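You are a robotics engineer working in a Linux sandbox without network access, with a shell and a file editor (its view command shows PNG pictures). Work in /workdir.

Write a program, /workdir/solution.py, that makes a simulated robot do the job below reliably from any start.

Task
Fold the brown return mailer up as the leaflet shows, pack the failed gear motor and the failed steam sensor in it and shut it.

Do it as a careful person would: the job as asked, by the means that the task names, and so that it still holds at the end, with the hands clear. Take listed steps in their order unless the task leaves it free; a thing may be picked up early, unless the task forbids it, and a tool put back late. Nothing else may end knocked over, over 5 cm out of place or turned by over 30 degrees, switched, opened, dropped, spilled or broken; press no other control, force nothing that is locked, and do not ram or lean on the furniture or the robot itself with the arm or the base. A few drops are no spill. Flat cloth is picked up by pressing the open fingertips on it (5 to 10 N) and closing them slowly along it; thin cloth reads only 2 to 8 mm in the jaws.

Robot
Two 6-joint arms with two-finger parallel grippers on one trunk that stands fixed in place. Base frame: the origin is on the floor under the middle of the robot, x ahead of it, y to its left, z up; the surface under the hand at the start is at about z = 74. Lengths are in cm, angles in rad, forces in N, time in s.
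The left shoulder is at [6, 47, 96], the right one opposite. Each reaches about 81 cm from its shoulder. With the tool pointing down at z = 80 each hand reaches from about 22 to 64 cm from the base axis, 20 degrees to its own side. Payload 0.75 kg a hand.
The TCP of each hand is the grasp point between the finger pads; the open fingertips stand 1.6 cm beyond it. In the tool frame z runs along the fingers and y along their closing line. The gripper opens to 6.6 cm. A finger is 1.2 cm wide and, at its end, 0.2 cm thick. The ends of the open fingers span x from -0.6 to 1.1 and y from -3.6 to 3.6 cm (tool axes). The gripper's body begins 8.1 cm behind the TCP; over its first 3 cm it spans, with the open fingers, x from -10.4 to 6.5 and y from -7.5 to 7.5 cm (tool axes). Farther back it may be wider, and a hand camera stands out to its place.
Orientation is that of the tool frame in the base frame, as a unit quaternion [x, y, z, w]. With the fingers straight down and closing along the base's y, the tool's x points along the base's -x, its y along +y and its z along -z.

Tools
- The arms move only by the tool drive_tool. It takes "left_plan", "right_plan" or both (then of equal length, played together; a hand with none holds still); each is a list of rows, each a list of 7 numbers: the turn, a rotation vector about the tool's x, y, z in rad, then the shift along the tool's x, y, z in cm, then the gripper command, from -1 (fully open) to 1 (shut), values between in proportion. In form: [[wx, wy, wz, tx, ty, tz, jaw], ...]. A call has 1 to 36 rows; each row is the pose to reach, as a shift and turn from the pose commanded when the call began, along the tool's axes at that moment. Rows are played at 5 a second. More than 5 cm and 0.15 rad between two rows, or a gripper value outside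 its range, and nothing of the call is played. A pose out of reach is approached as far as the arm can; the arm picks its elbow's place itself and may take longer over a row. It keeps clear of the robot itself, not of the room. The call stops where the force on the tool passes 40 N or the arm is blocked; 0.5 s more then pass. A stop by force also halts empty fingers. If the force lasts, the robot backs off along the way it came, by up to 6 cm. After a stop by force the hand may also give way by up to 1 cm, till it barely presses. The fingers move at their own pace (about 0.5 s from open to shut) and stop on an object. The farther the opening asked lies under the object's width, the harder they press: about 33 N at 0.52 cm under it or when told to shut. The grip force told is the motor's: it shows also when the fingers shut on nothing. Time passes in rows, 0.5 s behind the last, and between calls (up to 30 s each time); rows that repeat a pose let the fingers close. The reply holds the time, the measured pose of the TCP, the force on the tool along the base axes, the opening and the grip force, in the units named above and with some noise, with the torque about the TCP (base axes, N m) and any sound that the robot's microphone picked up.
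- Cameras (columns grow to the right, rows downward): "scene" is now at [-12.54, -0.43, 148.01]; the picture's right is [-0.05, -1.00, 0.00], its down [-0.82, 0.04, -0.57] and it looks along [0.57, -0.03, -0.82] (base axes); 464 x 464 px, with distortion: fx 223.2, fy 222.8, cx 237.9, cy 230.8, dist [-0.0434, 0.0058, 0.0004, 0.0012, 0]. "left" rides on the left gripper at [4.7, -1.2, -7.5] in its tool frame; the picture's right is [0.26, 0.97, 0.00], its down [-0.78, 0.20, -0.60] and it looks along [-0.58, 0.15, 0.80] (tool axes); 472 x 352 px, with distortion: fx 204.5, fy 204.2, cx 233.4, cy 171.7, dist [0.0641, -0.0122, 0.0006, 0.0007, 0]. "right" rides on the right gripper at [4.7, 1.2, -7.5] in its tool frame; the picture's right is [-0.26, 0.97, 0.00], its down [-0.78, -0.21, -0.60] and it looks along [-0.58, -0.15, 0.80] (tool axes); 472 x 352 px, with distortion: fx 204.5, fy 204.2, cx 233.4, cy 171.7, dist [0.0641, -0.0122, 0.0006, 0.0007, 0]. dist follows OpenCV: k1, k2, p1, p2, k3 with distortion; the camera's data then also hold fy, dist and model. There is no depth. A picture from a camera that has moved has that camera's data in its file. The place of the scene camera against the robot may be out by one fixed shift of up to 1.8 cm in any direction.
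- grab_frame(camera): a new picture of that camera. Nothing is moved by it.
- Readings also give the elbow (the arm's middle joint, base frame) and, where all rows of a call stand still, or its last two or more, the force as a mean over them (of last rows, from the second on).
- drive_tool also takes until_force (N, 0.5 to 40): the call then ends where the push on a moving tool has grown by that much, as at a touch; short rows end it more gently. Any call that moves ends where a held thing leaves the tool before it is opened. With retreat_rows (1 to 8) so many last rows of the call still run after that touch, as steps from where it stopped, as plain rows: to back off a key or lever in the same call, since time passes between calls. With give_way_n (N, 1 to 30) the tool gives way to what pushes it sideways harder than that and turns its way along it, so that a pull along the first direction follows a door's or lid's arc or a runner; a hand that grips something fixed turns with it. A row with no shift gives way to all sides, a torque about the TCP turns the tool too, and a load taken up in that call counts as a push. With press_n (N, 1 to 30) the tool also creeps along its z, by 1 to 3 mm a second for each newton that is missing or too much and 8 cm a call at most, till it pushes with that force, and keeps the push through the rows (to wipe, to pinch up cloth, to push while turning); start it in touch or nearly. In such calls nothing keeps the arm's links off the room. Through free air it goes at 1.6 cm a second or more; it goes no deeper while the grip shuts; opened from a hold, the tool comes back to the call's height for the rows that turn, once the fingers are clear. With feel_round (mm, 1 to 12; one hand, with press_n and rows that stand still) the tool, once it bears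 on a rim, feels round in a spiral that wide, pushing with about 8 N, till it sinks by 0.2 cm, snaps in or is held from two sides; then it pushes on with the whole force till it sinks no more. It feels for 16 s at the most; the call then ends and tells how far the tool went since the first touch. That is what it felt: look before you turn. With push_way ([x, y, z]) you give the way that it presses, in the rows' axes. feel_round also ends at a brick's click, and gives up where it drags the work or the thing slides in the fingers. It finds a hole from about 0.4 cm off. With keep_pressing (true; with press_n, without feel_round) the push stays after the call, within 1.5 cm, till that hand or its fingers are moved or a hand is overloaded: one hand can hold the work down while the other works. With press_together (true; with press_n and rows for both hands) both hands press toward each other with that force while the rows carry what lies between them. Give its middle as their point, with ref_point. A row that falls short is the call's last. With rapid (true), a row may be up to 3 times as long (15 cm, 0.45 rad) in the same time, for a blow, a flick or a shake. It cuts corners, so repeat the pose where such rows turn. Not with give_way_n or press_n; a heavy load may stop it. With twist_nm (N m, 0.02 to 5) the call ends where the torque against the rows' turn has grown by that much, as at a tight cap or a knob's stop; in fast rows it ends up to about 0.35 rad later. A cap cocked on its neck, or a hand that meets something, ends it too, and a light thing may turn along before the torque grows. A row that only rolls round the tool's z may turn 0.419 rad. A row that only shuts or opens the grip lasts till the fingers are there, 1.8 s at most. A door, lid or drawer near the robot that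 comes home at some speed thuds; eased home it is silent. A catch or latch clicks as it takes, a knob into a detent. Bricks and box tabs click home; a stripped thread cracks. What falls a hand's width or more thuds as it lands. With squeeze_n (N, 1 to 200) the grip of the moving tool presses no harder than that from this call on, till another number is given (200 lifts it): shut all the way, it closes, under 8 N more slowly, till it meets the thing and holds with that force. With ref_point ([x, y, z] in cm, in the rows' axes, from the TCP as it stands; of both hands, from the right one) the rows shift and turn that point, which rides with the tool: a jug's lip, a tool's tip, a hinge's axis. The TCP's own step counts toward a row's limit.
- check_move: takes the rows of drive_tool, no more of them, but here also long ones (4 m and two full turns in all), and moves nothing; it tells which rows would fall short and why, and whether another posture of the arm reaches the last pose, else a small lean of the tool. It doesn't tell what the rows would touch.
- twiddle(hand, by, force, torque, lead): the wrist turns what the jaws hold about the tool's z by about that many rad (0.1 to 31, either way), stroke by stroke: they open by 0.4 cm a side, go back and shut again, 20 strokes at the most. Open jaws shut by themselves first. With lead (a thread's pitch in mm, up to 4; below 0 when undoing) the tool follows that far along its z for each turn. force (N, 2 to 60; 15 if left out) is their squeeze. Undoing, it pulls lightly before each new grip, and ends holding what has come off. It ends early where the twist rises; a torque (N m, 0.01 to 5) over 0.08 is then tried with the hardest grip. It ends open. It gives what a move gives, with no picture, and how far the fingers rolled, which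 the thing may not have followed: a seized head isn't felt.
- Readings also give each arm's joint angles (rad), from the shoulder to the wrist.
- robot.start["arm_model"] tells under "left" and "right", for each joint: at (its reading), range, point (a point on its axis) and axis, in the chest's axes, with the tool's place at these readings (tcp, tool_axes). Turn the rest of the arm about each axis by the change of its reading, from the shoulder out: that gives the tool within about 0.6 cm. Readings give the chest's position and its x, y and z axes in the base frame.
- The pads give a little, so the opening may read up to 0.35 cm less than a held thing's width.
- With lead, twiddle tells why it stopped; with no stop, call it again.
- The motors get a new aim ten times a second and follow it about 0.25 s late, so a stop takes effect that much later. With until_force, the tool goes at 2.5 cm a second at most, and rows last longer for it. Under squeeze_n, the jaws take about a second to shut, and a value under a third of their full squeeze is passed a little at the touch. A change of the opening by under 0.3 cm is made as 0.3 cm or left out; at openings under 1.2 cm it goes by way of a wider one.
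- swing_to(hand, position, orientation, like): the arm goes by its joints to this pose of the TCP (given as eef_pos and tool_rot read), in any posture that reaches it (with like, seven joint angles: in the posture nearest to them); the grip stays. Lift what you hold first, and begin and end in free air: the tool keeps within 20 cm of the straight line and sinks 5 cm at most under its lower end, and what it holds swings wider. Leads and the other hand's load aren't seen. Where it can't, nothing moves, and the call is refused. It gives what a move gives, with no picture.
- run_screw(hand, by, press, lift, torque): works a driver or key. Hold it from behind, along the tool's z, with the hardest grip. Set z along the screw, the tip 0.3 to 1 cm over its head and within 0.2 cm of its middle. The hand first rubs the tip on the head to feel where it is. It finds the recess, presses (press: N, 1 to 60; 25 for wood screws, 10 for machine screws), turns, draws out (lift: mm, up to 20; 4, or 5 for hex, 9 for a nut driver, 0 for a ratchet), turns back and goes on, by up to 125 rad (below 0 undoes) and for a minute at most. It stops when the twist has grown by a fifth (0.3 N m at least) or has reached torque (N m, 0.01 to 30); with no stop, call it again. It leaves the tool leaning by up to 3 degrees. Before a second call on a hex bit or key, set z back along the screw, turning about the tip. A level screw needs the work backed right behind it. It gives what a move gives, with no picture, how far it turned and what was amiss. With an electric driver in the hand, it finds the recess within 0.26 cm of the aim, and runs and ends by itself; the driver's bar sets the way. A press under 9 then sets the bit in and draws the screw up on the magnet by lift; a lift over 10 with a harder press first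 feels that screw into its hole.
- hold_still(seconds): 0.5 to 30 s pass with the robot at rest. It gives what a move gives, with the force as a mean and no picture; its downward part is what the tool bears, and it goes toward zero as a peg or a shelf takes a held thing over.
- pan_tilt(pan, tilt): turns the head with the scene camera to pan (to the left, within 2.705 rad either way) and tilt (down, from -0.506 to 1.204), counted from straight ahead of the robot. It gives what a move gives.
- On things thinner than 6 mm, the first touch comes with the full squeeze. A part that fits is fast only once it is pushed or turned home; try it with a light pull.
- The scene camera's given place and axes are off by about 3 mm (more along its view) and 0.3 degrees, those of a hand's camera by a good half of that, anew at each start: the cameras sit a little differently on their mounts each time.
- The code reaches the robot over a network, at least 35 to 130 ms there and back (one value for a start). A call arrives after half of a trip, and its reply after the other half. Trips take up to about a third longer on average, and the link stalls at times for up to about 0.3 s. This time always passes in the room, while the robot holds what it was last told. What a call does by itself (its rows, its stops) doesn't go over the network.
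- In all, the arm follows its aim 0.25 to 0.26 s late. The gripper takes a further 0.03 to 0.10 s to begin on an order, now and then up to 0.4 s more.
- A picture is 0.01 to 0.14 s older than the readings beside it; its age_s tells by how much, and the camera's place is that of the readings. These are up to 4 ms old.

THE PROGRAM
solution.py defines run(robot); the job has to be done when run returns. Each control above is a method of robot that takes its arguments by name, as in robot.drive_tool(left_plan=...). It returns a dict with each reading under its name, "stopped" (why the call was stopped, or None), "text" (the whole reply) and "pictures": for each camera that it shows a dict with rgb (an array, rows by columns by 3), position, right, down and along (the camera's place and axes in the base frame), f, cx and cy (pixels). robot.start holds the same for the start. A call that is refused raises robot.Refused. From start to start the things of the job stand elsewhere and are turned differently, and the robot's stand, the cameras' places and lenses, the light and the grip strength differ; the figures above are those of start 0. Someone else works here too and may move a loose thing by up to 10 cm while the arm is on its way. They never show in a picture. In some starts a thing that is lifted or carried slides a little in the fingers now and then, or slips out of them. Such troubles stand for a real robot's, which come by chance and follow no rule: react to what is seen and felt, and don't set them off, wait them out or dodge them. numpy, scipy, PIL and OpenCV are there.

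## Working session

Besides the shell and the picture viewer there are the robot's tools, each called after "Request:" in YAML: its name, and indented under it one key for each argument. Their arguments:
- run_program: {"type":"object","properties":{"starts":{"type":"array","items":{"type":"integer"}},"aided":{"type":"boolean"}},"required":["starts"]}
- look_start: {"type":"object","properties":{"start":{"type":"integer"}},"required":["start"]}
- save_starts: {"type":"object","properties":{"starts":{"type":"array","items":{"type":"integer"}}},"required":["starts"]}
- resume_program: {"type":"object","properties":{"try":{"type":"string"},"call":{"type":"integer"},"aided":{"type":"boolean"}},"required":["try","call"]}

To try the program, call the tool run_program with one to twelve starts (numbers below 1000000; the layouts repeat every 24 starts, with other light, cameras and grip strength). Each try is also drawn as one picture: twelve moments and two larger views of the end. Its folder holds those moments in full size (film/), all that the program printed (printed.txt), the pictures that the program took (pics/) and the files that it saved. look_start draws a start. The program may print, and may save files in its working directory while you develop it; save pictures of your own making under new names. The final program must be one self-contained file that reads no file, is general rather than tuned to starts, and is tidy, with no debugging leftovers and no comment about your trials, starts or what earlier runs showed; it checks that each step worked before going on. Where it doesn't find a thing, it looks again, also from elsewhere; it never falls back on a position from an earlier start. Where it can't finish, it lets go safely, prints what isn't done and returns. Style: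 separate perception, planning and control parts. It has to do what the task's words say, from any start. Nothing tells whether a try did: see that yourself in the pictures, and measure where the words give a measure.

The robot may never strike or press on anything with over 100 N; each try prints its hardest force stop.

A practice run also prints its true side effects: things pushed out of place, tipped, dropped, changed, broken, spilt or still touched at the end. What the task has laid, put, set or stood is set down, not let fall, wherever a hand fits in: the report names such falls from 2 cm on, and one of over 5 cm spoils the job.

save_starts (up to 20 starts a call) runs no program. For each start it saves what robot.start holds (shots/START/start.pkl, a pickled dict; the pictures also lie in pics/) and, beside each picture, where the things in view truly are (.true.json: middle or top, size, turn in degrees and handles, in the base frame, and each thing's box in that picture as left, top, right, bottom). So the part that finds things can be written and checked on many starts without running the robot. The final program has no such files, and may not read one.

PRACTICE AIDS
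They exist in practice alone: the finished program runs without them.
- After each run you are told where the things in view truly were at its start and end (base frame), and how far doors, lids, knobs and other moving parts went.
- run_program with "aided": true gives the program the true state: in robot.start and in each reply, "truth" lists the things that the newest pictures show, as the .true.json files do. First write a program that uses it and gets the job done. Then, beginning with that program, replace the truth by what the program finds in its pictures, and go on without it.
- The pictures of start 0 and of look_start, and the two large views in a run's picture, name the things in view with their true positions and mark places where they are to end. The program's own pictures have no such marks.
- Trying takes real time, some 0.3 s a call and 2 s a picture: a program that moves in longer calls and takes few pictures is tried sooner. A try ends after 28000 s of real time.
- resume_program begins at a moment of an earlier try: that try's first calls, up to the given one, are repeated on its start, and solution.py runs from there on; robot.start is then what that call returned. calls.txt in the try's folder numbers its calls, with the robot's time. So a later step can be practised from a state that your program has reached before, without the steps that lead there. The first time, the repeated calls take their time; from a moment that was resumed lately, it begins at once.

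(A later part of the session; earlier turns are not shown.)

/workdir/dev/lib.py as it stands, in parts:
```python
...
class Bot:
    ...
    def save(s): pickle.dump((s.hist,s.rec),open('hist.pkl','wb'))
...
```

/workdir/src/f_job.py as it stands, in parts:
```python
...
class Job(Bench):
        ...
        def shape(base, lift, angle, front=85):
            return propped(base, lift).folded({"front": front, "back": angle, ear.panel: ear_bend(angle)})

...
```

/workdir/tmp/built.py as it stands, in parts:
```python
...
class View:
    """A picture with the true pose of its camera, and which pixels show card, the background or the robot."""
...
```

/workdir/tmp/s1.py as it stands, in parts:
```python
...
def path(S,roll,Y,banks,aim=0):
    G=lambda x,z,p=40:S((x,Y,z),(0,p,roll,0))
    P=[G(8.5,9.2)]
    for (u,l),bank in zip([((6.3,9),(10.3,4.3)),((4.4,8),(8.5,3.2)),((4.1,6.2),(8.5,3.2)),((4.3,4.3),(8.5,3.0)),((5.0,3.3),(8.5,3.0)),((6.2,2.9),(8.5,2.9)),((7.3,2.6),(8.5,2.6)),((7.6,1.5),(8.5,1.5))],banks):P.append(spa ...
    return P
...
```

```bash
cd /workdir; dev/lg 080_start16 | sed -n '/=== 2/,$p'
```

```text
=== 2 move the steam sensor out of the way (resume call 44) t=46
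[45] PART steam sensor scene d[0.25 0.17] -17
PLAN plan_grasp 0.8s [108, -158, 125]
[46] 49s swing pick:372<make_room:415 | r [34.1 3.4 13. ] e[0. 0. 0.] F[1 11 -2] w6.6 |
[48] 51s reach pick:374<make_room:415 | r [34.3 3.9 10. ] e[0. 0.1 0. ] F[0 -3 2] w6.6 |
[49] PART steam sensor right None
## Could not move the steam sensor out of the way: the steam sensor is no longer where it was.
[50] 52s move withdraw:94<recover:498 | l [18.2 -0. 17.4] e[0. -0.1 -0. ] F[-3 1 -1] w6.56 |
[51] 54s move withdraw:98<recover:498 | l [22.1 -0. 25.6] e[0.3 -0.1 0. ] F[-1 0 -5] w6.56 |
[52] 55s reach park:35<withdraw:101 | l [17.9 0.1 17.9] e[-0.2 0.1 -0.1] F[-1 1 4] w6.56 |
[53] 56s move withdraw:94<recover:498 | r [34.3 3.9 9.9] e[-0. -0. -0.] F[-1 -2 1] w6.6 |
[54] 57s move withdraw:98<recover:498 | r [34.1 1.3 18.3] e[0.2 -0.1 -0.2] F[0 5 -4] w6.6 |
[55] 61s reach park:35<withdraw:101 | r [18.1 0.1 18.1] e[0.1 0.2 0.1] F[-1 -9 -1] w6.6 |
[56] PART steam sensor scene d[0.25 0.18] -17
PLAN plan_grasp 0.8s [108, -158, 125]
[57] 64s swing pick:372<make_room:415 | r [34. 3.5 13. ] e[0. 0. 0.] F[1 10 -2] w6.6 |
[59] 66s reach pick:374<make_room:415 | r [34.3 3.9 10. ] e[-0. 0. 0.] F[-1 -7 0] w6.6 |
[60] PART steam sensor right d[ 0.35 -0.01] -2
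[61] 67s reach pick:374<make_room:415 | r [34.6 3.8 4.4] e[0.1 0. -0.1] F[0 1 3] w6.6 |
[62] PART steam sensor right d[0.4  0.05] -2
[64] 69s reach pick:381<make_room:415 | r [34.5 4. 0.6] e[0. 0.1 0. ] F[0 -4 3] w6.6 |
[65] 71s move pick:382<make_room:415 | r [34.5 4. 0.5] e[0. 0.1 -0. ] F[-1 -4 4] w2.68 | sensor[54.3, -23.1, 74.9] -141 t0
[66] 71s move pick:385<make_room:415 | r [34.5 3.8 1.3] e[0. -0.1 -0.5] F[1 6 -5] w2.68 | sensor[54.1, -23.2, 75.7] -142 t1
[67] 75s move put_aside:406<make_room:416 | r [41.8 -14.9 1.6] e[-0.1 0.2 -0.2] F[1 6 -6] w2.68 | sensor[42.0, -38.5, 75.9] 126 t1
[69] 77s reach set_down:394<put_aside:407 | r [41.9 -15. 1.9] e[0. 0.1 0.1] F[1 4 -5] w2.68 | sensor[41.9, -38.6, 76.2] 126 t1
[70] 78s move set_down:395<put_aside:407 | r [41.9 -15.1 0.6] e[0. -0.1 0.1] F[-1 -4 2] w2.68 | sensor[41.8, -38.7, 75.0] 126 t0
[71] 80s move set_down:398<put_aside:407 | r [41.9 -15.1 0.6] e[0.1 -0. 0.1] F[0 2 0] w3.5 | sensor[41.8, -38.7, 74.9] 126 t0
[72] 81s move set_down:399<put_aside:407 | r [41.9 -15. 12.6] e[0. 0.1 0.1] F[0 0 -4] w3.5 |
[73] 84s swing put_aside:408<make_room:416 | r [18.3 -0.3 17.2] e[0. 0. 0.] F[-1 -9 -1] w3.5 |
=== 3 fold the front wall up (resume call 73) t=84
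[76] LOOK fold_front_wall:204 lr 0.2s ag[0.85, 0.85] d[0.01 0.02 0.1 ] -0.1  
PLAN plan_edge_clamp 0.1s ['left', -2.8]
[77] 88s move lift_front_edge:137<fold_front_wall:206 | l [-2.8 -7.6 3.8] e[-0.1 0. -0.1] F[-2 1 2] w6.56 |
[78] SIGHT lift_front_edge:138<fold_front_wall:206 l ag[0.92] d[0.01 0.01 0.03] -0.0  tilt[0. 0.] 
[79] 89s reach lift_front_edge:140<fold_front_wall:206 | l [-2.9 -7.7 2.2] e[-0.1 -0. -0. ] F[-2 0 2] w6.56 |
[80] 89s reach lift_front_edge:140<fold_front_wall:206 | l [-2.6 -7.5 1. ] e[0.2 0.1 -0.2] F[1 0 2] w6.56 |
[81] 90s reach lift_front_edge:140<fold_front_wall:206 | l [-2.8 -7.7 0.4] e[-0.1 -0.1 -0. ] F[3 1 2] w6.56 |
[82] 92s press lift_front_edge:144<fold_front_wall:206 | l [-3.1 -7.8 0.3] e[-0. 0. 0.] F[20 1 25] w6.6 |
[83] 94s press lift_front_edge:150<fold_front_wall:206 | l [-3.1 -7.5 0.2] e[-0. 0. 0.] F[20 2 23] w6.14 | box[33.5, 4.5, 74.1] 31 t0
  !! 84 lift_front_edge:151<fold_front_wall:206 ['stopped in row 6 (left hand): the force on the tool passed its limit at 40 N (the readings are from after the stop); the commanded pose is now the measured one']
[84] 95s press lift_front_edge:151<fold_front_wall:206 | l [-3.2 -7.4 0.9] e[-0. 0. 0.] F[4 1 1] w5.83 |
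## Could not fold the front wall up: stopped in row 6 (left hand): the force on the tool passed its limit at 40 N (the readings are from after the stop); the commanded pose is now the measured one.
[85] 96s move withdraw:94<recover:498 | l [-3.2 -7.7 1. ] e[0. -0.3 0.1] F[1 0 0] w6.56 |
[86] 99s move withdraw:98<recover:498 | l [17. -5.8 13.1] e[-0.1 0.2 0.1] F[-7 0 -1] w6.56 |
[87] 100s reach park:35<withdraw:101 | l [18.1 -0.1 18. ] e[0.1 -0.2 0. ] F[-5 2 0] w6.56 |
[88] 102s move withdraw:94<recover:498 | r [18.1 -0.2 17.3] e[-0. 0. 0.] F[1 4 2] w4.49 |
[89] 103s move withdraw:98<recover:498 | r [21.9 -0.2 24.9] e[0. -0.1 -0.4] F[0 1 -4] w4.49 |
[90] 104s reach park:35<withdraw:101 | r [18. 0.1 18.3] e[0. 0. 0.3] F[0 1 4] w6.6 |
[93] LOOK fold_front_wall:204 lr 0.2s ag[0.84, 0.84] d[ 0.06 -0.02  0.12] 0.1  
PLAN plan_edge_clamp 0.1s ['left', -2.8]
[94] 107s move lift_front_edge:137<fold_front_wall:206 | l [-2.7 -7.9 3.6] e[0.1 -0.3 -0.3] F[-2 0 3] w6.56 |
[95] SIGHT lift_front_edge:138<fold_front_wall:206 l ag[0.93] d[0.04 0.03 0.05] 0.2  tilt[0.  0.1] 
[96] 108s reach lift_front_edge:140<fold_front_wall:206 | l [-2.8 -7.7 2.2] e[0. -0.1 -0. ] F[-3 0 3] w6.56 |
[97] 109s reach lift_front_edge:140<fold_front_wall:206 | l [-2.5 -7.6 1. ] e[0.3 0.1 -0.2] F[9 1 3] w6.56 |
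[98] 110s reach lift_front_edge:140<fold_front_wall:206 | l [-3.1 -7.6 0.7] e[-0.3 0.1 0.2] F[10 1 3] w6.56 |
[99] 111s move lift_front_edge:143<fold_front_wall:206 | l [-3. -7.5 3.6] e[-0.2 0.1 -0.3] F[-4 -1 -4] w6.56 |
[100] 112s reach lift_front_edge:140<fold_front_wall:206 | l [-3.1 -7.6 2.8] e[-0.3 -0. 0.6] F[5 1 2] w6.56 |
[101] 112s reach lift_front_edge:140<fold_front_wall:206 | l [-2.7 -7.6 1.1] e[0.1 0. -0.2] F[3 1 1] w6.56 |
[102] 113s reach lift_front_edge:140<fold_front_wall:206 | l [-2.7 -7.7 0.4] e[0.1 -0. -0. ] F[10 1 2] w6.56 |
[103] 115s press lift_front_edge:144<fold_front_wall:206 | l [-2.8 -7.6 0.3] e[-0. 0. 0.] F[18 1 24] w6.6 | box[33.5, 4.4, 74.1] 31 t0
[104] 117s press lift_front_edge:150<fold_front_wall:206 | l [-2.9 -7.4 0.3] e[-0. 0. 0.] F[20 1 23] w6.25 |
[105] 119s press lift_front_edge:151<fold_front_wall:206 | l [-2.9 -6.9 1.9] e[-0. 0. 0.] F[20 0 27] w5.65 | box[33.6, 4.2, 74.1] 32 t0 F=11
[106] 120s move lift_front_edge:153<fold_front_wall:206 | l [-2.9 -7. 2. ] e[0.1 -0.1 -0.2] F[-11 1 0] w5.83 |
[107] 122s move lift_front_edge:155<fold_front_wall:206 | l [-2.6 -6.6 5.4] e[0.3 -0.2 -0.6] F[-4 0 -5] w6.6 |
[108] 124s reach park:35<lift_front_edge:156 | l [18.4 0.3 18.5] e[0.2 -0.1 0.4] F[-5 1 1] w6.6 |
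[111] LOOK fold_front_wall:207 lr 0.2s ag[0.82, 0.82] d[0.07 0.04 0.06] -0.4  
PLAN plan_scoop 0.2s ['right', -25]
[112] 127s move scoop_front_wall:164<fold_front_wall:210 | r [2.7 -8. 4. ] e[-0.1 0.1 0.2] F[0 0 3] w6.6 | l [8.1 2.4 9.4] e[0.1 -0.2 0.4] F[5 -2 2] w0.0 |
[113] SIGHT scoop_front_wall:165<fold_front_wall:210 r ag[0.73] d[-0.05  0.1  -0.05] -0.5  tilt[0.2 0.1] 
[114] 128s reach scoop_front_wall:167<fold_front_wall:210 | l [3.1 2.7 1.7] e[0.1 0.1 0.1] F[5 0 4] w0.0 |
[115] 129s move scoop_front_wall:168<fold_front_wall:210 | l [2.9 2.7 1. ] e[-0.1 0.2 0.1] F[5 -1 4] w0.0 |
[116] 131s press scoop_front_wall:169<fold_front_wall:210 | l [2.6 2.7 0.9] e[-0. 0. 0.] F[18 -2 20] w0.0 |
[117] 132s reach scoop_front_wall:170<fold_front_wall:210 | r [2.7 -7.7 2.5] e[0.1 0.2 0.3] F[2 -6 1] w6.6 |
[118] 133s reach scoop_front_wall:170<fold_front_wall:210 | r [2.8 -7.8 1.3] e[0.1 0.1 -0. ] F[-1 1 3] w6.6 |
[119] 134s reach scoop_front_wall:170<fold_front_wall:210 | r [2.7 -8.2 0.5] e[0.1 -0.2 -0.1] F[3 -6 3] w6.6 |
[120] 136s press scoop_front_wall:171<fold_front_wall:210 | r [2.3 -7.3 0.2] e[0. 0. 0.] F[6 -14 6] w6.6 | box[33.7, 4.2, 74.1] 32 t0
[121] 138s press scoop_front_wall:176<fold_front_wall:210 | r [2.3 -7.1 1.3] e[0. 0. 0.] F[6 -14 1] w6.6 | F=21
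[122] 140s press scoop_front_wall:176<fold_front_wall:210 | r [2.2 -6.1 2.9] e[0. 0. 0.] F[3 -11 -1] w6.6 | box[33.7, 4.1, 74.1] 32 t0 F=40
[123] 142s press scoop_front_wall:176<fold_front_wall:210 | r [2.6 -2.5 6.6] e[0. 0. 0.] F[4 -7 1] w6.6 | box[33.8, 4.1, 74.1] 32 t0 F=33
[124] 145s move scoop_front_wall:179<fold_front_wall:210 | r [2.7 -5.3 3.7] e[0.1 -0. -0.2] F[-4 9 -3] w0.0 |
[125] 147s move scoop_front_wall:180<fold_front_wall:210 | l [18.2 0. 18.9] e[-0. -0.1 0.9] F[-6 1 -1] w6.6 | box[33.8, 4.1, 74.2] 32 t0
## Could not fold the front wall up: the right jaws hold 0.0 cm instead of the card.
[126] 148s move withdraw:94<recover:498 | l [18.2 0.1 18.9] e[0.1 0. -0. ] F[-6 1 0] w6.6 |
[127] 150s move withdraw:98<recover:498 | l [22.2 0.1 27.1] e[0.3 -0. 0.1] F[-1 -1 -5] w6.6 |
[128] 151s reach park:35<withdraw:101 | l [18.1 0.1 17.9] e[-0.2 -0. -0.1] F[-2 0 3] w6.6 |
[129] 153s move withdraw:94<recover:498 | r [2.7 -5.4 3.8] e[0. -0. -0.] F[-1 4 -4] w2.99 |
[130] 155s move withdraw:98<recover:498 | r [16.7 -6.2 13. ] e[-0.1 -0. -0. ] F[-2 9 -2] w2.99 |
[131] 156s reach park:35<withdraw:101 | r [18. -0.2 18. ] e[0.2 -0. 0. ] F[0 -8 -1] w6.6 |
## Not done from fold the front wall up
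END box[33.8, 4.1, 74.2] 32 t0 F=33 motor[42.3, 39.1, 74.9] -66 t0 sensor[41.8, -38.7, 74.9] 126 t0
```

```bash
cd /workdir; dev/lg 080_start2 | sed -n '/=== 10/,/=== 11/p'; dev/lg 080_start2 | sed -n '/=== 14/,$p'
```

```text
=== 10 roll the left side wall in (resume call 267) t=368
[268] 370s move release:84<take:49 | l [5.8 5.5 6.9] e[-0. -0.2 0.1] F[-3 4 0] w0.19 | box[34.8, 0.1, 74.4] -2 t2
[269] 371s move withdraw:94<release:85 | l [5.8 5.4 6.8] e[0. -0.1 -0.1] F[0 0 -1] w3.01 | box[34.8, 0.1, 74.1] -2 t0
[270] 372s move withdraw:98<release:85 | l [17.5 5.9 12.8] e[-0.1 0. -0.2] F[-2 6 -4] w3.01 |
[271] 374s reach park:35<withdraw:101 | l [18.8 0.5 18. ] e[0.1 -0.1 0. ] F[-1 0 -5] w6.59 |
[274] LOOK take:50<roll_side_wall:326 lr 0.1s ag[0.99] d[-0.11  0.03  0.11] 0.1 rfe=83/89 rbe=82/89 
[275] 377s reach take:51<roll_side_wall:326 | r [12. 5.1 10.8] e[-0.1 -0.1 0.2] F[2 -3 2] w3.54 |
[276] 378s reach take:52<roll_side_wall:326 | r [5.7 5. 6.8] e[0.1 0. -0.1] F[4 -3 3] w3.54 |
[277] 379s move close_on:42<take:53 | r [5.6 5.2 6.8] e[0.1 0.2 -0.1] F[2 -2 1] w0.21 | box[34.8, 0.1, 74.2] -2 t0
[278] 380s reach carry:67<roll_side_wall:327 | r [5.7 5.4 6.8] e[-0. -0. -0.] F[2 -4 3] w0.19 | box[34.7, 0.3, 74.4] -2 t3
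[279] 381s move bear:71<carry:68 | r [5.6 5.5 6.8] e[-0.1 -0.1 -0. ] F[-1 -1 16] w0.19 | box[34.6, 0.2, 74.4] -2 t2
[281] LOOK roll_side_wall:328 l 0.1s ag[0.98, 0.99] d[-0.07  0.08 -0.07] 0.6 lt=-5/0 
[282] 385s move raise_side_wall:286<roll_side_wall:331 | l [23.1 -1.4 12.2] e[0.1 -0.1 0.2] F[-1 1 3] w0.0 | box[34.6, 0.2, 74.4] -2 t3
[283] 386s move raise_side_wall:287<roll_side_wall:331 | l [23.3 -1.3 6.1] e[0.1 0.1 0.1] F[1 1 2] w0.0 | r [5.7 5.3 9.8] e[0.2 -0.2 -0.5] F[-2 4 -4] w0.21 | box[34.7, 0.1, 77.3] -2 t1
[284] 387s reach raise_side_wall:288<roll_side_wall:331 | l [21.9 -1.7 1.5] e[0. 0.1 0.1] F[2 -3 2] w0.0 | r [5.8 5.2 10.4] e[-0.1 0.1 0.1] F[-2 1 -5] w0.19 | box[35.1, 0.4, 77.9] -2 t1
[285] 389s move raise_side_wall:290<roll_side_wall:331 | l [19.6 -1.9 1.3] e[0.4 0.3 -0. ] F[5 -5 4] w0.0 | box[35.5, 0.0, 78.0] -2 t1
[286] 391s move raise_side_wall:291<roll_side_wall:331 | l [18.6 -1.5 2.7] e[0.1 0. 0.1] F[-1 4 -6] w0.0 | r [5.8 5.4 7.3] e[0.1 0.5 0.5] F[4 -4 3] w0.21 | box[35.2, 0.1, 75.1] -1 t3 lo=13 lt=8 li=7
[287] 392s move bear:71<raise_side_wall:292 | r [5.7 5.6 6.7] e[0.2 0.3 -0.1] F[1 0 12] w0.19 | box[34.9, 0.0, 74.5] -2 t4 L=0
[288] 396s move raise_side_wall:293<roll_side_wall:331 | l [9.1 -1.4 9.1] e[0.3 0.1 -0.1] F[3 -4 2] w0.0 | lo=82 lt=6 li=5
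[289] LOOK raise_side_wall:296<roll_side_wall:331  0.0s ag[0.85, 0.96] d[ 0.31 -0.06 -0.34] 0.3 F=83/88 lt=-5/6 
[290] 398s move roll_side_wall:337 | l [8. -0.8 6.9] e[-0.2 -0.2 0.2] F[4 -5 6] w6.19 | box[34.8, 0.0, 74.5] -1 t4 lo=90 lt=28 li=13
[291] 400s move roll_side_wall:337 | l [6.4 -0.7 5.7] e[-0. -0. 0.1] F[5 -3 5] w6.14 | box[34.9, 0.0, 74.5] -1 t4 lt=57
[292] 401s move roll_side_wall:337 | l [6.1 -0.8 4.7] e[-0.1 -0.1 0.1] F[3 -1 0] w5.28 | box[34.8, 0.0, 74.4] -1 t3 lt=84 li=10
[293] 402s move roll_side_wall:337 | l [6.4 -0.8 3.8] e[-0.1 -0.1 0.2] F[8 -3 4] w4.29 | box[34.9, -0.1, 74.3] -1 t2 lt=100 li=20
[294] 404s move roll_side_wall:337 | l [6.8 -0.6 3.3] e[-0.1 0. 0.2] F[7 -3 3] w3.38 | li=40
  !! 295 roll_side_wall:337 ['stopped in row 2 (left hand): the held thing left the tool; the commanded pose is now the measured one']
[295] 405s move roll_side_wall:337 | l [7.3 -0.7 3.1] e[-0. 0. 0.] F[1 -1 1] w2.43 | li=56
[296] 406s move bear:71<roll_side_wall:337 | r [5.7 5.2 6.7] e[0.2 -0. -0. ] F[-4 5 7] w0.21 | box[34.9, 0.0, 74.2] -2 t0 L=-3
[297] 407s move roll_side_wall:337 | l [7.3 -0.7 3.1] e[-0.1 -0. 0.1] F[8 -3 2] w2.32 | box[34.9, -0.1, 74.2] -1 t0
[298] 408s move roll_side_wall:337 | l [7.5 -0.7 3.1] e[-0.3 -0. 0.1] F[-7 5 -2] w1.94 | box[34.9, -0.1, 74.1] -1 t0 li=62
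[299] 410s move seat_tab:314<roll_side_wall:338 | l [7.6 -0.8 3.1] e[-0.5 -0.1 0.1] F[-12 7 -3] w1.79 | lt=93 li=70
[300] 411s move seat_tab:320<roll_side_wall:338 | l [7.6 -0.8 3. ] e[-0.3 -0.1 0. ] F[-6 3 -4] w1.9 | box[34.8, 0.0, 74.1] -2 t0
[301] 413s move seat_tab:314<roll_side_wall:338 | l [7.5 -0.8 3. ] e[-0.3 -0.1 0. ] F[-8 4 -1] w1.73 | box[34.8, 0.1, 74.1] -2 t0 lt=89 li=76
[302] 414s move seat_tab:320<roll_side_wall:338 | l [7.6 -0.9 3. ] e[-0.2 -0.1 -0. ] F[-4 1 0] w1.86 | box[34.7, 0.2, 74.2] -3 t0
[303] 416s move seat_tab:314<roll_side_wall:338 | l [7.6 -0.9 3. ] e[-0.1 -0.1 -0. ] F[-3 1 0] w1.62 | lt=83 li=83
[304] 418s move seat_tab:320<roll_side_wall:338 | l [7.7 -0.8 3. ] e[-0.1 -0.1 -0. ] F[-3 1 -3] w1.89 | box[34.7, 0.2, 74.2] -2 t0
[305] 418s move withdraw:94<roll_side_wall:340 | l [7.6 -0.7 3. ] e[-0. 0. 0.] F[-3 1 -1] w2.22 | li=78
[306] 420s move withdraw:98<roll_side_wall:340 | l [17. -2.8 13. ] e[0.1 0. -0. ] F[-6 4 -2] w2.19 | box[34.4, 0.1, 74.4] -1 t2 lt=57 li=45
[307] 424s reach park:35<withdraw:101 | l [18. 0.9 17.8] e[0.1 -0.1 -0.2] F[4 -5 -2] w6.58 | box[34.4, 0.1, 74.3] -1 t2
[309] LOOK roll_side_wall:341 l 0.1s ag[0.71, 0.99] d[-0.05  0.1   0.03] -0.5 lo=53/89 lt=47/57 li=51/45 rbe=80/89 
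## Could not roll the left side wall in: the left side wall is not locked.
[310] 425s move withdraw:94<recover:498 | l [17.9 0.9 17.9] e[-0. 0. 0.] F[2 -5 -1] w6.58 |
[311] 427s move withdraw:98<recover:498 | l [21.7 0.9 26. ] e[0. -0.1 0.1] F[0 1 -4] w6.58 |
[312] 428s reach park:35<withdraw:101 | l [18.2 0.2 18. ] e[0.1 0.1 0. ] F[0 2 3] w6.58 |
[313] 429s move release:84<recover:499 | r [5.7 5.3 6.8] e[0.1 -0.3 0. ] F[0 -2 0] w0.19 | box[34.6, 0.1, 74.5] -2 t3
[314] 430s move withdraw:94<release:85 | r [5.7 5.3 6.9] e[-0. 0. 0.] F[0 1 0] w3.01 | box[34.6, 0.1, 74.1] -2 t0
[315] 432s move withdraw:98<release:85 | r [16.7 5.8 12.7] e[-0.1 0. -0.3] F[-2 4 -5] w3.01 | lo=51
[316] 434s reach park:35<withdraw:101 | r [18. 0. 18.1] e[0.1 0.1 0.1] F[-1 1 -4] w6.59 |
[319] LOOK take:50<roll_side_wall:326 lr 0.1s ag[0.98] d[-0.12  0.01  0.07] 0.3 lt=48/57 li=55/45 rbe=82/89 
[320] 436s reach take:51<roll_side_wall:326 | r [12.1 4.9 10.5] e[0. 0. -0.1] F[2 -4 3] w3.54 |
[321] 438s reach take:52<roll_side_wall:326 | r [5.5 5. 6.8] e[-0.1 0.1 -0. ] F[3 -3 3] w3.54 |
[322] 439s move close_on:42<take:53 | r [5.4 5. 6.8] e[-0.2 0.2 -0. ] F[3 -4 4] w0.21 | box[34.7, 0.1, 74.2] -2 t0 L=-0
[323] 440s reach carry:67<roll_side_wall:327 | r [5.4 5.5 6.9] e[-0. 0. 0.1] F[2 -4 3] w0.19 | box[34.5, 0.0, 74.5] -2 t4
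[324] 440s move bear:71<carry:68 | r [5.5 5.4 6.8] e[0. -0.1 0. ] F[-2 -1 15] w0.21 | box[34.5, 0.0, 74.4] -2 t3
[326] LOOK roll_side_wall:328 l 0.1s ag[0.99, 0.99] d[-0.09  0.08 -0.04] 0.2 lt=48/57 li=52/45 rfe=82/89 rbe=81/89 
[327] 445s move roll_side_wall:334 | l [13.6 -1. 6.9] e[-0.1 0.2 -0. ] F[3 -3 2] w6.58 | box[34.5, -0.1, 74.4] -2 t3
[328] 448s move roll_side_wall:337 | l [8.3 -1.1 6.7] e[-0.2 0.1 0. ] F[4 -4 1] w6.27 | lo=65
[329] 450s move roll_side_wall:337 | l [6.6 -1. 5.6] e[-0.1 0.2 -0. ] F[5 -4 4] w6.29 | box[34.5, -0.1, 74.4] -2 t2 lo=86
[330] 451s move roll_side_wall:337 | l [6.4 -1. 4.4] e[-0.2 -0. -0.2] F[1 0 -4] w5.22 | box[34.4, -0.2, 74.4] -1 t2 lt=61
[331] 452s move roll_side_wall:337 | l [6.5 -0.9 3.6] e[-0.2 -0. 0. ] F[6 -4 3] w4.21 | box[34.3, -0.2, 74.3] -1 t2 lo=89 lt=74 li=54
[332] 453s move roll_side_wall:337 | l [6.8 -0.8 3.1] e[-0.2 0.1 0. ] F[7 -2 1] w3.34 | lt=84 li=61
  !! 333 roll_side_wall:337 ['stopped in row 2 (left hand): the held thing left the tool; the commanded pose is now the measured one']
[333] 454s move roll_side_wall:337 | l [7.4 -0.7 3. ] e[-0. 0. 0.] F[1 -2 0] w2.35 | lt=91 li=69
[334] 455s move bear:71<roll_side_wall:337 | r [5.5 5.4 6.8] e[0.1 -0.1 -0. ] F[-2 5 12] w0.21 | box[34.4, -0.2, 74.3] -1 t2
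[335] 456s move roll_side_wall:337 | l [7.5 -1. 2.8] e[-0.2 -0.1 -0.2] F[-5 4 -3] w2.06 | box[34.3, -0.2, 74.3] -1 t1 li=72
[336] 458s move roll_side_wall:337 | l [7.6 -0.9 2.8] e[-0.3 -0.1 -0.2] F[-8 5 0] w1.7 | box[34.3, -0.2, 74.2] 0 t1 lt=81 li=87
[337] 460s move seat_tab:314<roll_side_wall:338 | l [8. -1.1 2.9] e[-0.3 -0.1 -0.1] F[-10 5 1] w0.86 | box[34.4, -0.2, 74.2] -1 t0 lt=70 li=110
  !! 338 seat_tab:317<roll_side_wall:338 ['heard: click']
[338] 461s move seat_tab:317<roll_side_wall:338 | l [7.9 -0.9 2.3] e[-0.2 -0.1 -0.2] F[-2 -5 20] w0.9 | box[34.4, -0.1, 74.1] -1 t0 lt=82 li=98
[339] 462s move withdraw:91<roll_side_wall:340 | l [7.9 -0.9 2.3] e[-0.3 -0.1 -0.3] F[-1 -1 4] w0.86 | L=-2
[340] 463s move withdraw:94<roll_side_wall:340 | l [8. -0.9 2.3] e[0.1 0. 0. ] F[2 -1 1] w2.18 | box[34.4, -0.1, 74.2] -1 t1
[341] 465s move withdraw:98<roll_side_wall:340 | l [17.4 -3.3 13.3] e[0.1 0.1 0.3] F[-6 3 -1] w2.18 | box[34.4, -0.2, 74.2] -1 t1
[342] 469s reach park:35<withdraw:101 | l [18.3 0.1 17.8] e[0. -0.2 -0.2] F[3 -5 -1] w6.58 |
[344] LOOK roll_side_wall:341 l 0.1s ag[1.0, 1.0] d[-0.08  0.21  0.05] 0.3 lfe=82/89 lbe=81/89 lt=68/83 rfe=81/89 
=== 11 set the box straight (resume call 344) t=469
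=== 14 fold the wings (resume call 404) t=539
[407] LOOK take:50<hold_by_wing:443 lr 0.1s ag[0.98] d[-0.13  0.1   0.09] 0.2 lfe=82/89 lbe=80/89 rbe=80/89 
[408] 542s reach take:51<hold_by_wing:443 | l [12.1 4.7 10.8] e[-0.1 -0.1 0.1] F[4 -5 2] w3.5 |
[409] 543s reach take:52<hold_by_wing:443 | l [5.7 4.9 6.8] e[0. 0. -0.1] F[4 -5 3] w3.5 |
[410] 544s move close_on:42<take:53 | l [5.7 5. 6.8] e[-0. 0.2 -0.1] F[4 -5 4] w0.19 | box[34.5, -0.1, 74.1] -1 t0 motor[34.6, 2.1, 75.2] -9 t0 sensor[34.4, -2.9, 75.2] 179 t0
[411] 545s reach carry:67<hold_by_wing:444 | l [5.7 4.8 6.9] e[-0.1 0.1 0.1] F[-1 0 1] w0.19 | box[34.4, -0.1, 74.2] -2 t1 motor[34.5, 2.1, 75.3] -9 t1 sensor[34.2, -2.9, 75.3] 178 t1
[412] 546s move bear:71<carry:68 | l [5.7 4.9 6.8] e[0. 0. -0.] F[-3 2 13] w0.19 | box[34.3, 0.0, 74.2] -2 t0 B=90 motor[34.4, 2.1, 75.3] -9 t0 sensor[34.1, -2.9, 75.2] 178 t0
[414] LOOK sweep:269<hold_by_wing:445 r 0.1s ag[0.99] d[-0.09  0.12 -0.02] 0.4 lfe=82/89 lbe=81/89 rfe=80/89 
[416] 550s reach sweep:270<hold_by_wing:445 | r [9.9 10.1 11.3] e[-0.1 0.1 -0. ] F[0 0 3] w6.59 | box[34.3, 0.0, 74.1] -2 t0 motor[34.4, 2.1, 75.2] -9 t0 sensor[34.1, -2.8, 75.2] 178 t0
[417] 555s move sweep:271<hold_by_wing:445 | r [4.5 6.1 11.2] e[0.1 0.4 -0. ] F[3 -3 3] w0.0 | box[33.5, 0.6, 74.1] -7 t0 rw=15 motor[33.8, 2.8, 75.2] -16 t0 sensor[32.9, -2.2, 75.2] 172 t0
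## Could not fold the wings: the right jaws hold 0.0 cm instead of the card.
[418] 556s move withdraw:94<recover:498 | r [4.6 6.9 11.3] e[0.2 0.6 0. ] F[2 -1 3] w2.94 | box[33.4, 0.6, 74.1] -8 t0 L=5 rw=18 sensor[32.8, -2.1, 75.2] 171 t0
[419] 558s move withdraw:98<recover:498 | r [16.4 7.4 14.2] e[-0.3 -0.2 0. ] F[-2 5 -5] w3.01 | L=-0 rw=13 sensor[32.8, -2.1, 75.2] 172 t0
[420] 560s reach park:35<withdraw:101 | r [18.5 2.8 18. ] e[0.3 0. -0. ] F[0 0 -4] w6.59 | box[33.5, 0.6, 74.2] -8 t0 sensor[32.9, -2.1, 75.2] 172 t0
[421] 561s move release:84<recover:499 | l [5.7 4.8 6.7] e[0. -0.2 -0.1] F[1 1 1] w0.22 | box[33.8, 0.3, 74.1] -5 t0 motor[34.0, 2.5, 75.2] -13 t0 sensor[33.3, -2.4, 75.2] 175 t0
[422] 562s move withdraw:94<release:85 | l [5.7 4.9 6.8] e[-0. 0.1 0. ] F[-1 0 0] w3.01 |
[423] 563s move withdraw:98<release:85 | l [17.1 4.1 13.1] e[-0. -0. 0.1] F[-2 7 -4] w3.01 |
[424] 565s reach park:35<withdraw:101 | l [17.9 -0.7 18. ] e[0.1 -0.1 -0. ] F[1 0 -4] w6.59 |
[427] LOOK take:50<hold_by_wing:443 lr 0.1s ag[0.97] d[-0.15  0.04  0.1 ] 0.4 lfe=80/89 lbe=80/89 rfe=82/89 rbe=82/89 
[428] 568s reach take:51<hold_by_wing:443 | l [12.2 4.5 10.6] e[0.1 0. -0. ] F[3 -5 3] w3.47 |
[429] 569s reach take:52<hold_by_wing:443 | l [5.7 4.6 6.8] e[0. 0.1 -0. ] F[4 -5 3] w3.47 |
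[430] 570s move close_on:42<take:53 | l [5.6 4.9 6.8] e[-0. 0.3 -0. ] F[4 -6 4] w0.19 |
[431] 571s move carry:63<hold_by_wing:444 | l [5.6 4.8 7.1] e[0. 0.3 -0.4] F[-3 7 -7] w0.19 | box[33.9, 0.4, 74.3] -5 t1 motor[34.1, 2.6, 75.4] -13 t1 sensor[33.4, -2.3, 75.3] 175 t1
[432] 572s move carry:64<hold_by_wing:444 | l [5.6 4.8 7.2] e[0.1 0.1 -0.2] F[3 -5 1] w0.19 | r [18.5 0. 17.9] e[0.3 -0.1 -0.1] F[3 -5 0] w6.59 | box[35.7, 0.2, 74.3] -1 t2 L=-4 motor[35.7, 2.4, 75.4] -9 t2 sensor[35.3, 
[434] 574s reach carry:67<hold_by_wing:444 | l [5.6 4.9 6.9] e[-0. 0.1 0. ] F[2 -2 3] w0.19 | box[35.6, 0.0, 74.2] -1 t0 motor[35.6, 2.2, 75.3] -9 t0 sensor[35.3, -2.8, 75.3] 178 t0
[435] 575s move bear:71<carry:68 | l [5.6 5. 6.8] e[-0. 0.1 -0. ] F[1 -2 11] w0.19 | box[35.5, 0.0, 74.2] -1 t0 sensor[35.2, -2.8, 75.2] 178 t0
[437] LOOK sweep:269<hold_by_wing:445 r 0.1s ag[0.99] d[-0.08  0.04  0.01] -0.1 lfe=82/89 lbe=80/89 rfe=82/89 
[438] 578s reach sweep:270<hold_by_wing:445 | r [9.9 10.1 11.3] e[-0.2 0. 0.1] F[3 -5 3] w6.59 | motor[35.6, 2.2, 75.2] -9 t0
[439] 582s move sweep:271<hold_by_wing:445 | r [4.9 5.1 11.4] e[0.5 0.6 0.1] F[9 -7 6] w0.5 | box[35.6, 0.0, 74.2] -1 t0 rw=172 motor[35.6, 2.2, 75.3] -9 t0 sensor[35.3, -2.8, 75.2] 179 t0
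[440] 584s move hold_by_wing:448<fold_wings:453 | r [4.9 5.2 11.4] e[0.5 0.7 0.1] F[8 -4 15] w0.5 | motor[35.6, 2.2, 75.2] -9 t0
[441] 585s move release:84<hold_by_wing:449 | l [5.7 4.9 6.8] e[0. 0.1 -0.1] F[3 -1 2] w0.19 | motor[35.7, 2.2, 75.3] -9 t0 sensor[35.3, -2.7, 75.2] 179 t0
[442] 586s move withdraw:94<release:85 | l [5.4 4.8 6.8] e[-0.3 -0.1 0. ] F[0 1 0] w3.01 |
[443] 587s move withdraw:98<release:85 | l [16.8 4.8 13.2] e[-0.2 -0.2 0.2] F[-3 6 -4] w3.01 | box[35.6, 0.1, 74.2] -1 t0 motor[35.7, 2.3, 75.3] -9 t0
[444] 589s reach park:35<withdraw:101 | l [18. -0.3 17.9] e[0. -0.1 -0.1] F[0 0 -4] w6.56 |
[446] LOOK sweep:269<fold_wings:454 l 0.1s ag[0.99] d[-0.09  0.13 -0.01] 0.5 lfe=83/89 lbe=81/89 lt=79/83 
[447] 592s reach sweep:270<fold_wings:454 | l [10.3 10.4 11.3] e[-0. 0. 0.1] F[3 -7 3] w6.56 |
[448] 597s move sweep:271<fold_wings:454 | l [5. 5.1 11.3] e[0.5 0.5 0. ] F[9 -8 7] w0.51 | box[35.8, 0.3, 74.2] -2 t0 lw=172 motor[35.9, 2.4, 75.3] -10 t0 sensor[35.4, -2.5, 75.2] 178 t0
[449] 600s wait fold_wings:455 | box[35.8, 0.2, 74.2] -2 t1 L=-1 motor[35.9, 2.4, 75.3] -10 t1 sensor[35.5, -2.6, 75.3] 177 t1
[450] 602s move fold_wings:456 | l [11.4 2.3 13.4] e[-0. 0.1 -0. ] F[-2 5 -4] w6.06 | box[35.8, 0.3, 74.2] -2 t0 lw=97 motor[35.9, 2.4, 75.3] -10 t0 sensor[35.4, -2.5, 75.2] 178 t0
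[451] 604s reach park:35<fold_wings:458 | l [18.1 -0.9 18. ] e[0.1 -0.1 0. ] F[0 -1 -4] w6.37 |
=== 15 shut the lid (resume call 451) t=604
[453] LOOK shut_lid:464 l 0.1s ag[0.99] d[-0.08  0.25  0.  ] -0.2 lfe=83/89 lbe=82/89 rbe=79/89 
[455] 608s reach shut_lid:467 | l [0.2 10.3 19. ] e[0. 0.1 -0.1] F[-11 13 1] w6.37 | motor[35.9, 2.5, 75.3] -10 t0
[456] 613s move shut_lid:470 | l [0.3 3.9 13.8] e[0.2 0.2 0. ] F[-3 0 6] w4.43 | r [5. 4.5 11.3] e[0.1 0.5 -0. ] F[0 4 10] w0.51 | box[36.1, 0.4, 74.1] -1 t0 L=2 T=124 motor[36.1, 2.6, 75.2] -8 t0 sensor[35.8, -2.4, 75.2
[457] 614s move shut_lid:474 | l [0.1 3.1 13.9] e[0.1 0.2 0.6] F[8 -8 1] w3.17 | r [5. 4.5 11.3] e[0.1 0.5 -0. ] F[1 1 6] w0.51 | T=117 motor[36.1, 2.6, 75.2] -9 t0 sensor[35.8, -2.4, 75.2] 178 t0
[458] 615s move release:80<shut_lid:476 | r [4.9 4.5 11.3] e[0.1 0.5 -0. ] F[3 -1 1] w0.51 |
[459] 617s move release:81<shut_lid:476 | r [11.4 2. 13.2] e[-0.2 -0.1 -0. ] F[-4 5 -4] w6.05 | rw=118
[460] 620s reach park:35<release:82 | r [17.9 -0.7 18.1] e[0. 0. 0.1] F[-1 0 -4] w6.43 |
[462] LOOK shut_lid:478 r 0.1s ag[0.98, 0.98] d[-0.07  0.14  0.02] -0.0 lfe=83/89 lbe=81/89 rfe=79/89 rbe=79/89 rw=105/117 
[463] 621s move shut_lid:481 | l [0.1 1.4 13.3] e[-0. 0. 0.6] F[-5 5 5] w3.17 | L=14
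[464] 623s move shut_lid:481 | l [0.1 -0.4 12. ] e[-0.1 -0.2 0.3] F[-6 5 3] w3.18 | L=30
[465] 624s move shut_lid:481 | l [0. -1.8 10.4] e[-0.1 -0.2 0.2] F[0 -1 6] w3.18 | L=44
[466] 626s move shut_lid:481 | l [-0.1 -2.6 8.7] e[-0.2 -0.4 0.1] F[0 -2 5] w3.18 | L=58 T=114 rw=104 motor[36.2, 2.6, 75.2] -9 t0
[467] 627s move shut_lid:481 | l [-0.1 -3. 7.7] e[-0.3 -0.4 0.2] F[-1 -1 6] w3.6 | box[36.2, 0.4, 74.1] -1 t0 L=65 T=109 motor[36.2, 2.5, 75.2] -9 t0
[468] 629s move shut_lid:481 | l [-0.1 -3.1 6.7] e[-0.2 -0.4 0. ] F[-1 -1 5] w4.37 | L=72 T=103
[469] 630s move shut_lid:484 | l [0.3 -3.6 7. ] e[0.1 0.7 0.2] F[-1 1 -4] w6.58 | L=68 motor[36.2, 2.6, 75.2] -9 t0
[470] 632s move shut_lid:485 | l [0. -4. 6.1] e[-0.1 0.5 0.7] F[7 -5 3] w6.54 | L=86 T=93
[471] 634s move shut_lid:486 | l [0.3 -4.2 9.8] e[0.1 0.3 0. ] F[0 1 -4] w6.56 |
[472] 636s reach park:35<shut_lid:487 | l [18. -0.2 18.3] e[-0.1 0. 0.3] F[-4 6 -1] w6.56 | r [17.9 -0.4 17.6] e[0.1 -0.2 -0.4] F[3 -3 0] w6.43 |
[475] LOOK shut_lid:489 lr 0.1s ag[0.97, 0.99] d[-0.17  0.04  0.11] -0.2 T=83/93 lfe=82/89 lbe=81/89 lw=92/97 rfe=82/89 rbe=81/89 rw=100/103 
## Could not shut the lid: the lid does not stay shut.
[476] 637s move withdraw:94<recover:498 | l [18. -0.3 18.3] e[0. -0.1 0. ] F[-4 7 -1] w6.56 |
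[477] 639s move withdraw:98<recover:498 | l [21.9 -0.3 26.3] e[0.1 -0.1 -0. ] F[-1 0 -4] w6.56 |
[478] 640s reach park:35<withdraw:101 | l [18.1 -0.1 18. ] e[0.1 0. 0. ] F[-1 1 3] w6.56 |
[479] 641s move withdraw:94<recover:498 | r [17.9 -0.3 17.7] e[0. 0. 0.] F[2 -3 1] w6.43 |
[480] 642s move withdraw:98<recover:498 | r [21.8 -0.3 25.8] e[0.1 -0. 0.1] F[-1 0 -4] w6.43 |
[481] 643s reach park:35<withdraw:101 | r [18.2 -0.2 17.8] e[0.2 0. -0.2] F[0 0 2] w6.43 |
[484] LOOK sweep:269<hold_by_wing:445 lr 0.1s ag[1.0] d[-0.16  0.17  0.06] -0.2 T=89/93 lfe=83/89 lbe=82/89 lw=92/97 
[484] 643s reach sweep:270<hold_by_wing:445 | r [18.2 -0.2 17.8] e[0. 0. 0.] F[0 0 2] w6.43 |
## Could not shut the lid: the right hand cannot reach [ 34.5 -17.7  90.2].
[485] 645s move withdraw:94<recover:498 | l [18.1 -0.1 17.9] e[0. -0. -0.] F[0 0 0] w6.56 |
[486] 646s move withdraw:98<recover:498 | l [21.8 -0.1 26.1] e[-0. -0. 0.1] F[0 0 -4] w6.56 |
[487] 647s reach park:35<withdraw:101 | l [18.4 0.1 18.1] e[0.2 0.2 0.1] F[-1 1 3] w6.56 |
[488] 648s move withdraw:94<recover:498 | r [18.2 -0.3 17.7] e[0. -0. -0.] F[1 0 2] w6.43 |
[489] 650s move withdraw:98<recover:498 | r [21.7 -0.4 26. ] e[-0.2 -0.1 0.2] F[-1 1 -4] w6.43 |
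[490] 651s reach park:35<withdraw:101 | r [18. -0.1 17.9] e[0.1 0.1 -0.1] F[-1 1 2] w6.43 |
## Not done from shut the lid
END box[36.2, 0.4, 74.1] -1 t0 F=89 B=91 L=86 T=93 lfe=89 lbe=89 lw=97 lo=90 lt=83 li=96 rfe=89 rbe=89 rw=103 ro=90 rt=82 ri=97 motor[36.2, 2.6, 75.2] -9 t0 sensor[35.8, -2.4, 75.2] 178 t0
```

```bash
cd /workdir; cat > dev/rp.py <<'E'
import sys,pickle;sys.path.insert(0,'/workdir/src')
from f_job import *
from PIL import Image
def load(f):
    d=pickle.load(open(f,'rb'));d['V']=[View(*v[1:]) for v in d['views']];return d
def side(files,out,z=1):
    ims=[]
    for f in files:
        for v in pickle.load(open(f,'rb'))['views']:ims.append(v[2]['rgb'])
    h=max(i.shape[0] for i in ims);im=np.hstack([np.pad(i,((0,h-i.shape[0]),(0,0),(0,0))) for i in ims])
    Image.fromarray(im).resize((int(im.shape[1]*z),int(h*z)),Image.LANCZOS).save(out)
if __name__=='__main__':side(sys.argv[1:],'/workdir/tmp/side.png',1.4)
E
python dev/rp.py runs/080_start16/part_049.pkl runs/080_start16/part_060.pkl
```

```text
(no output)
```

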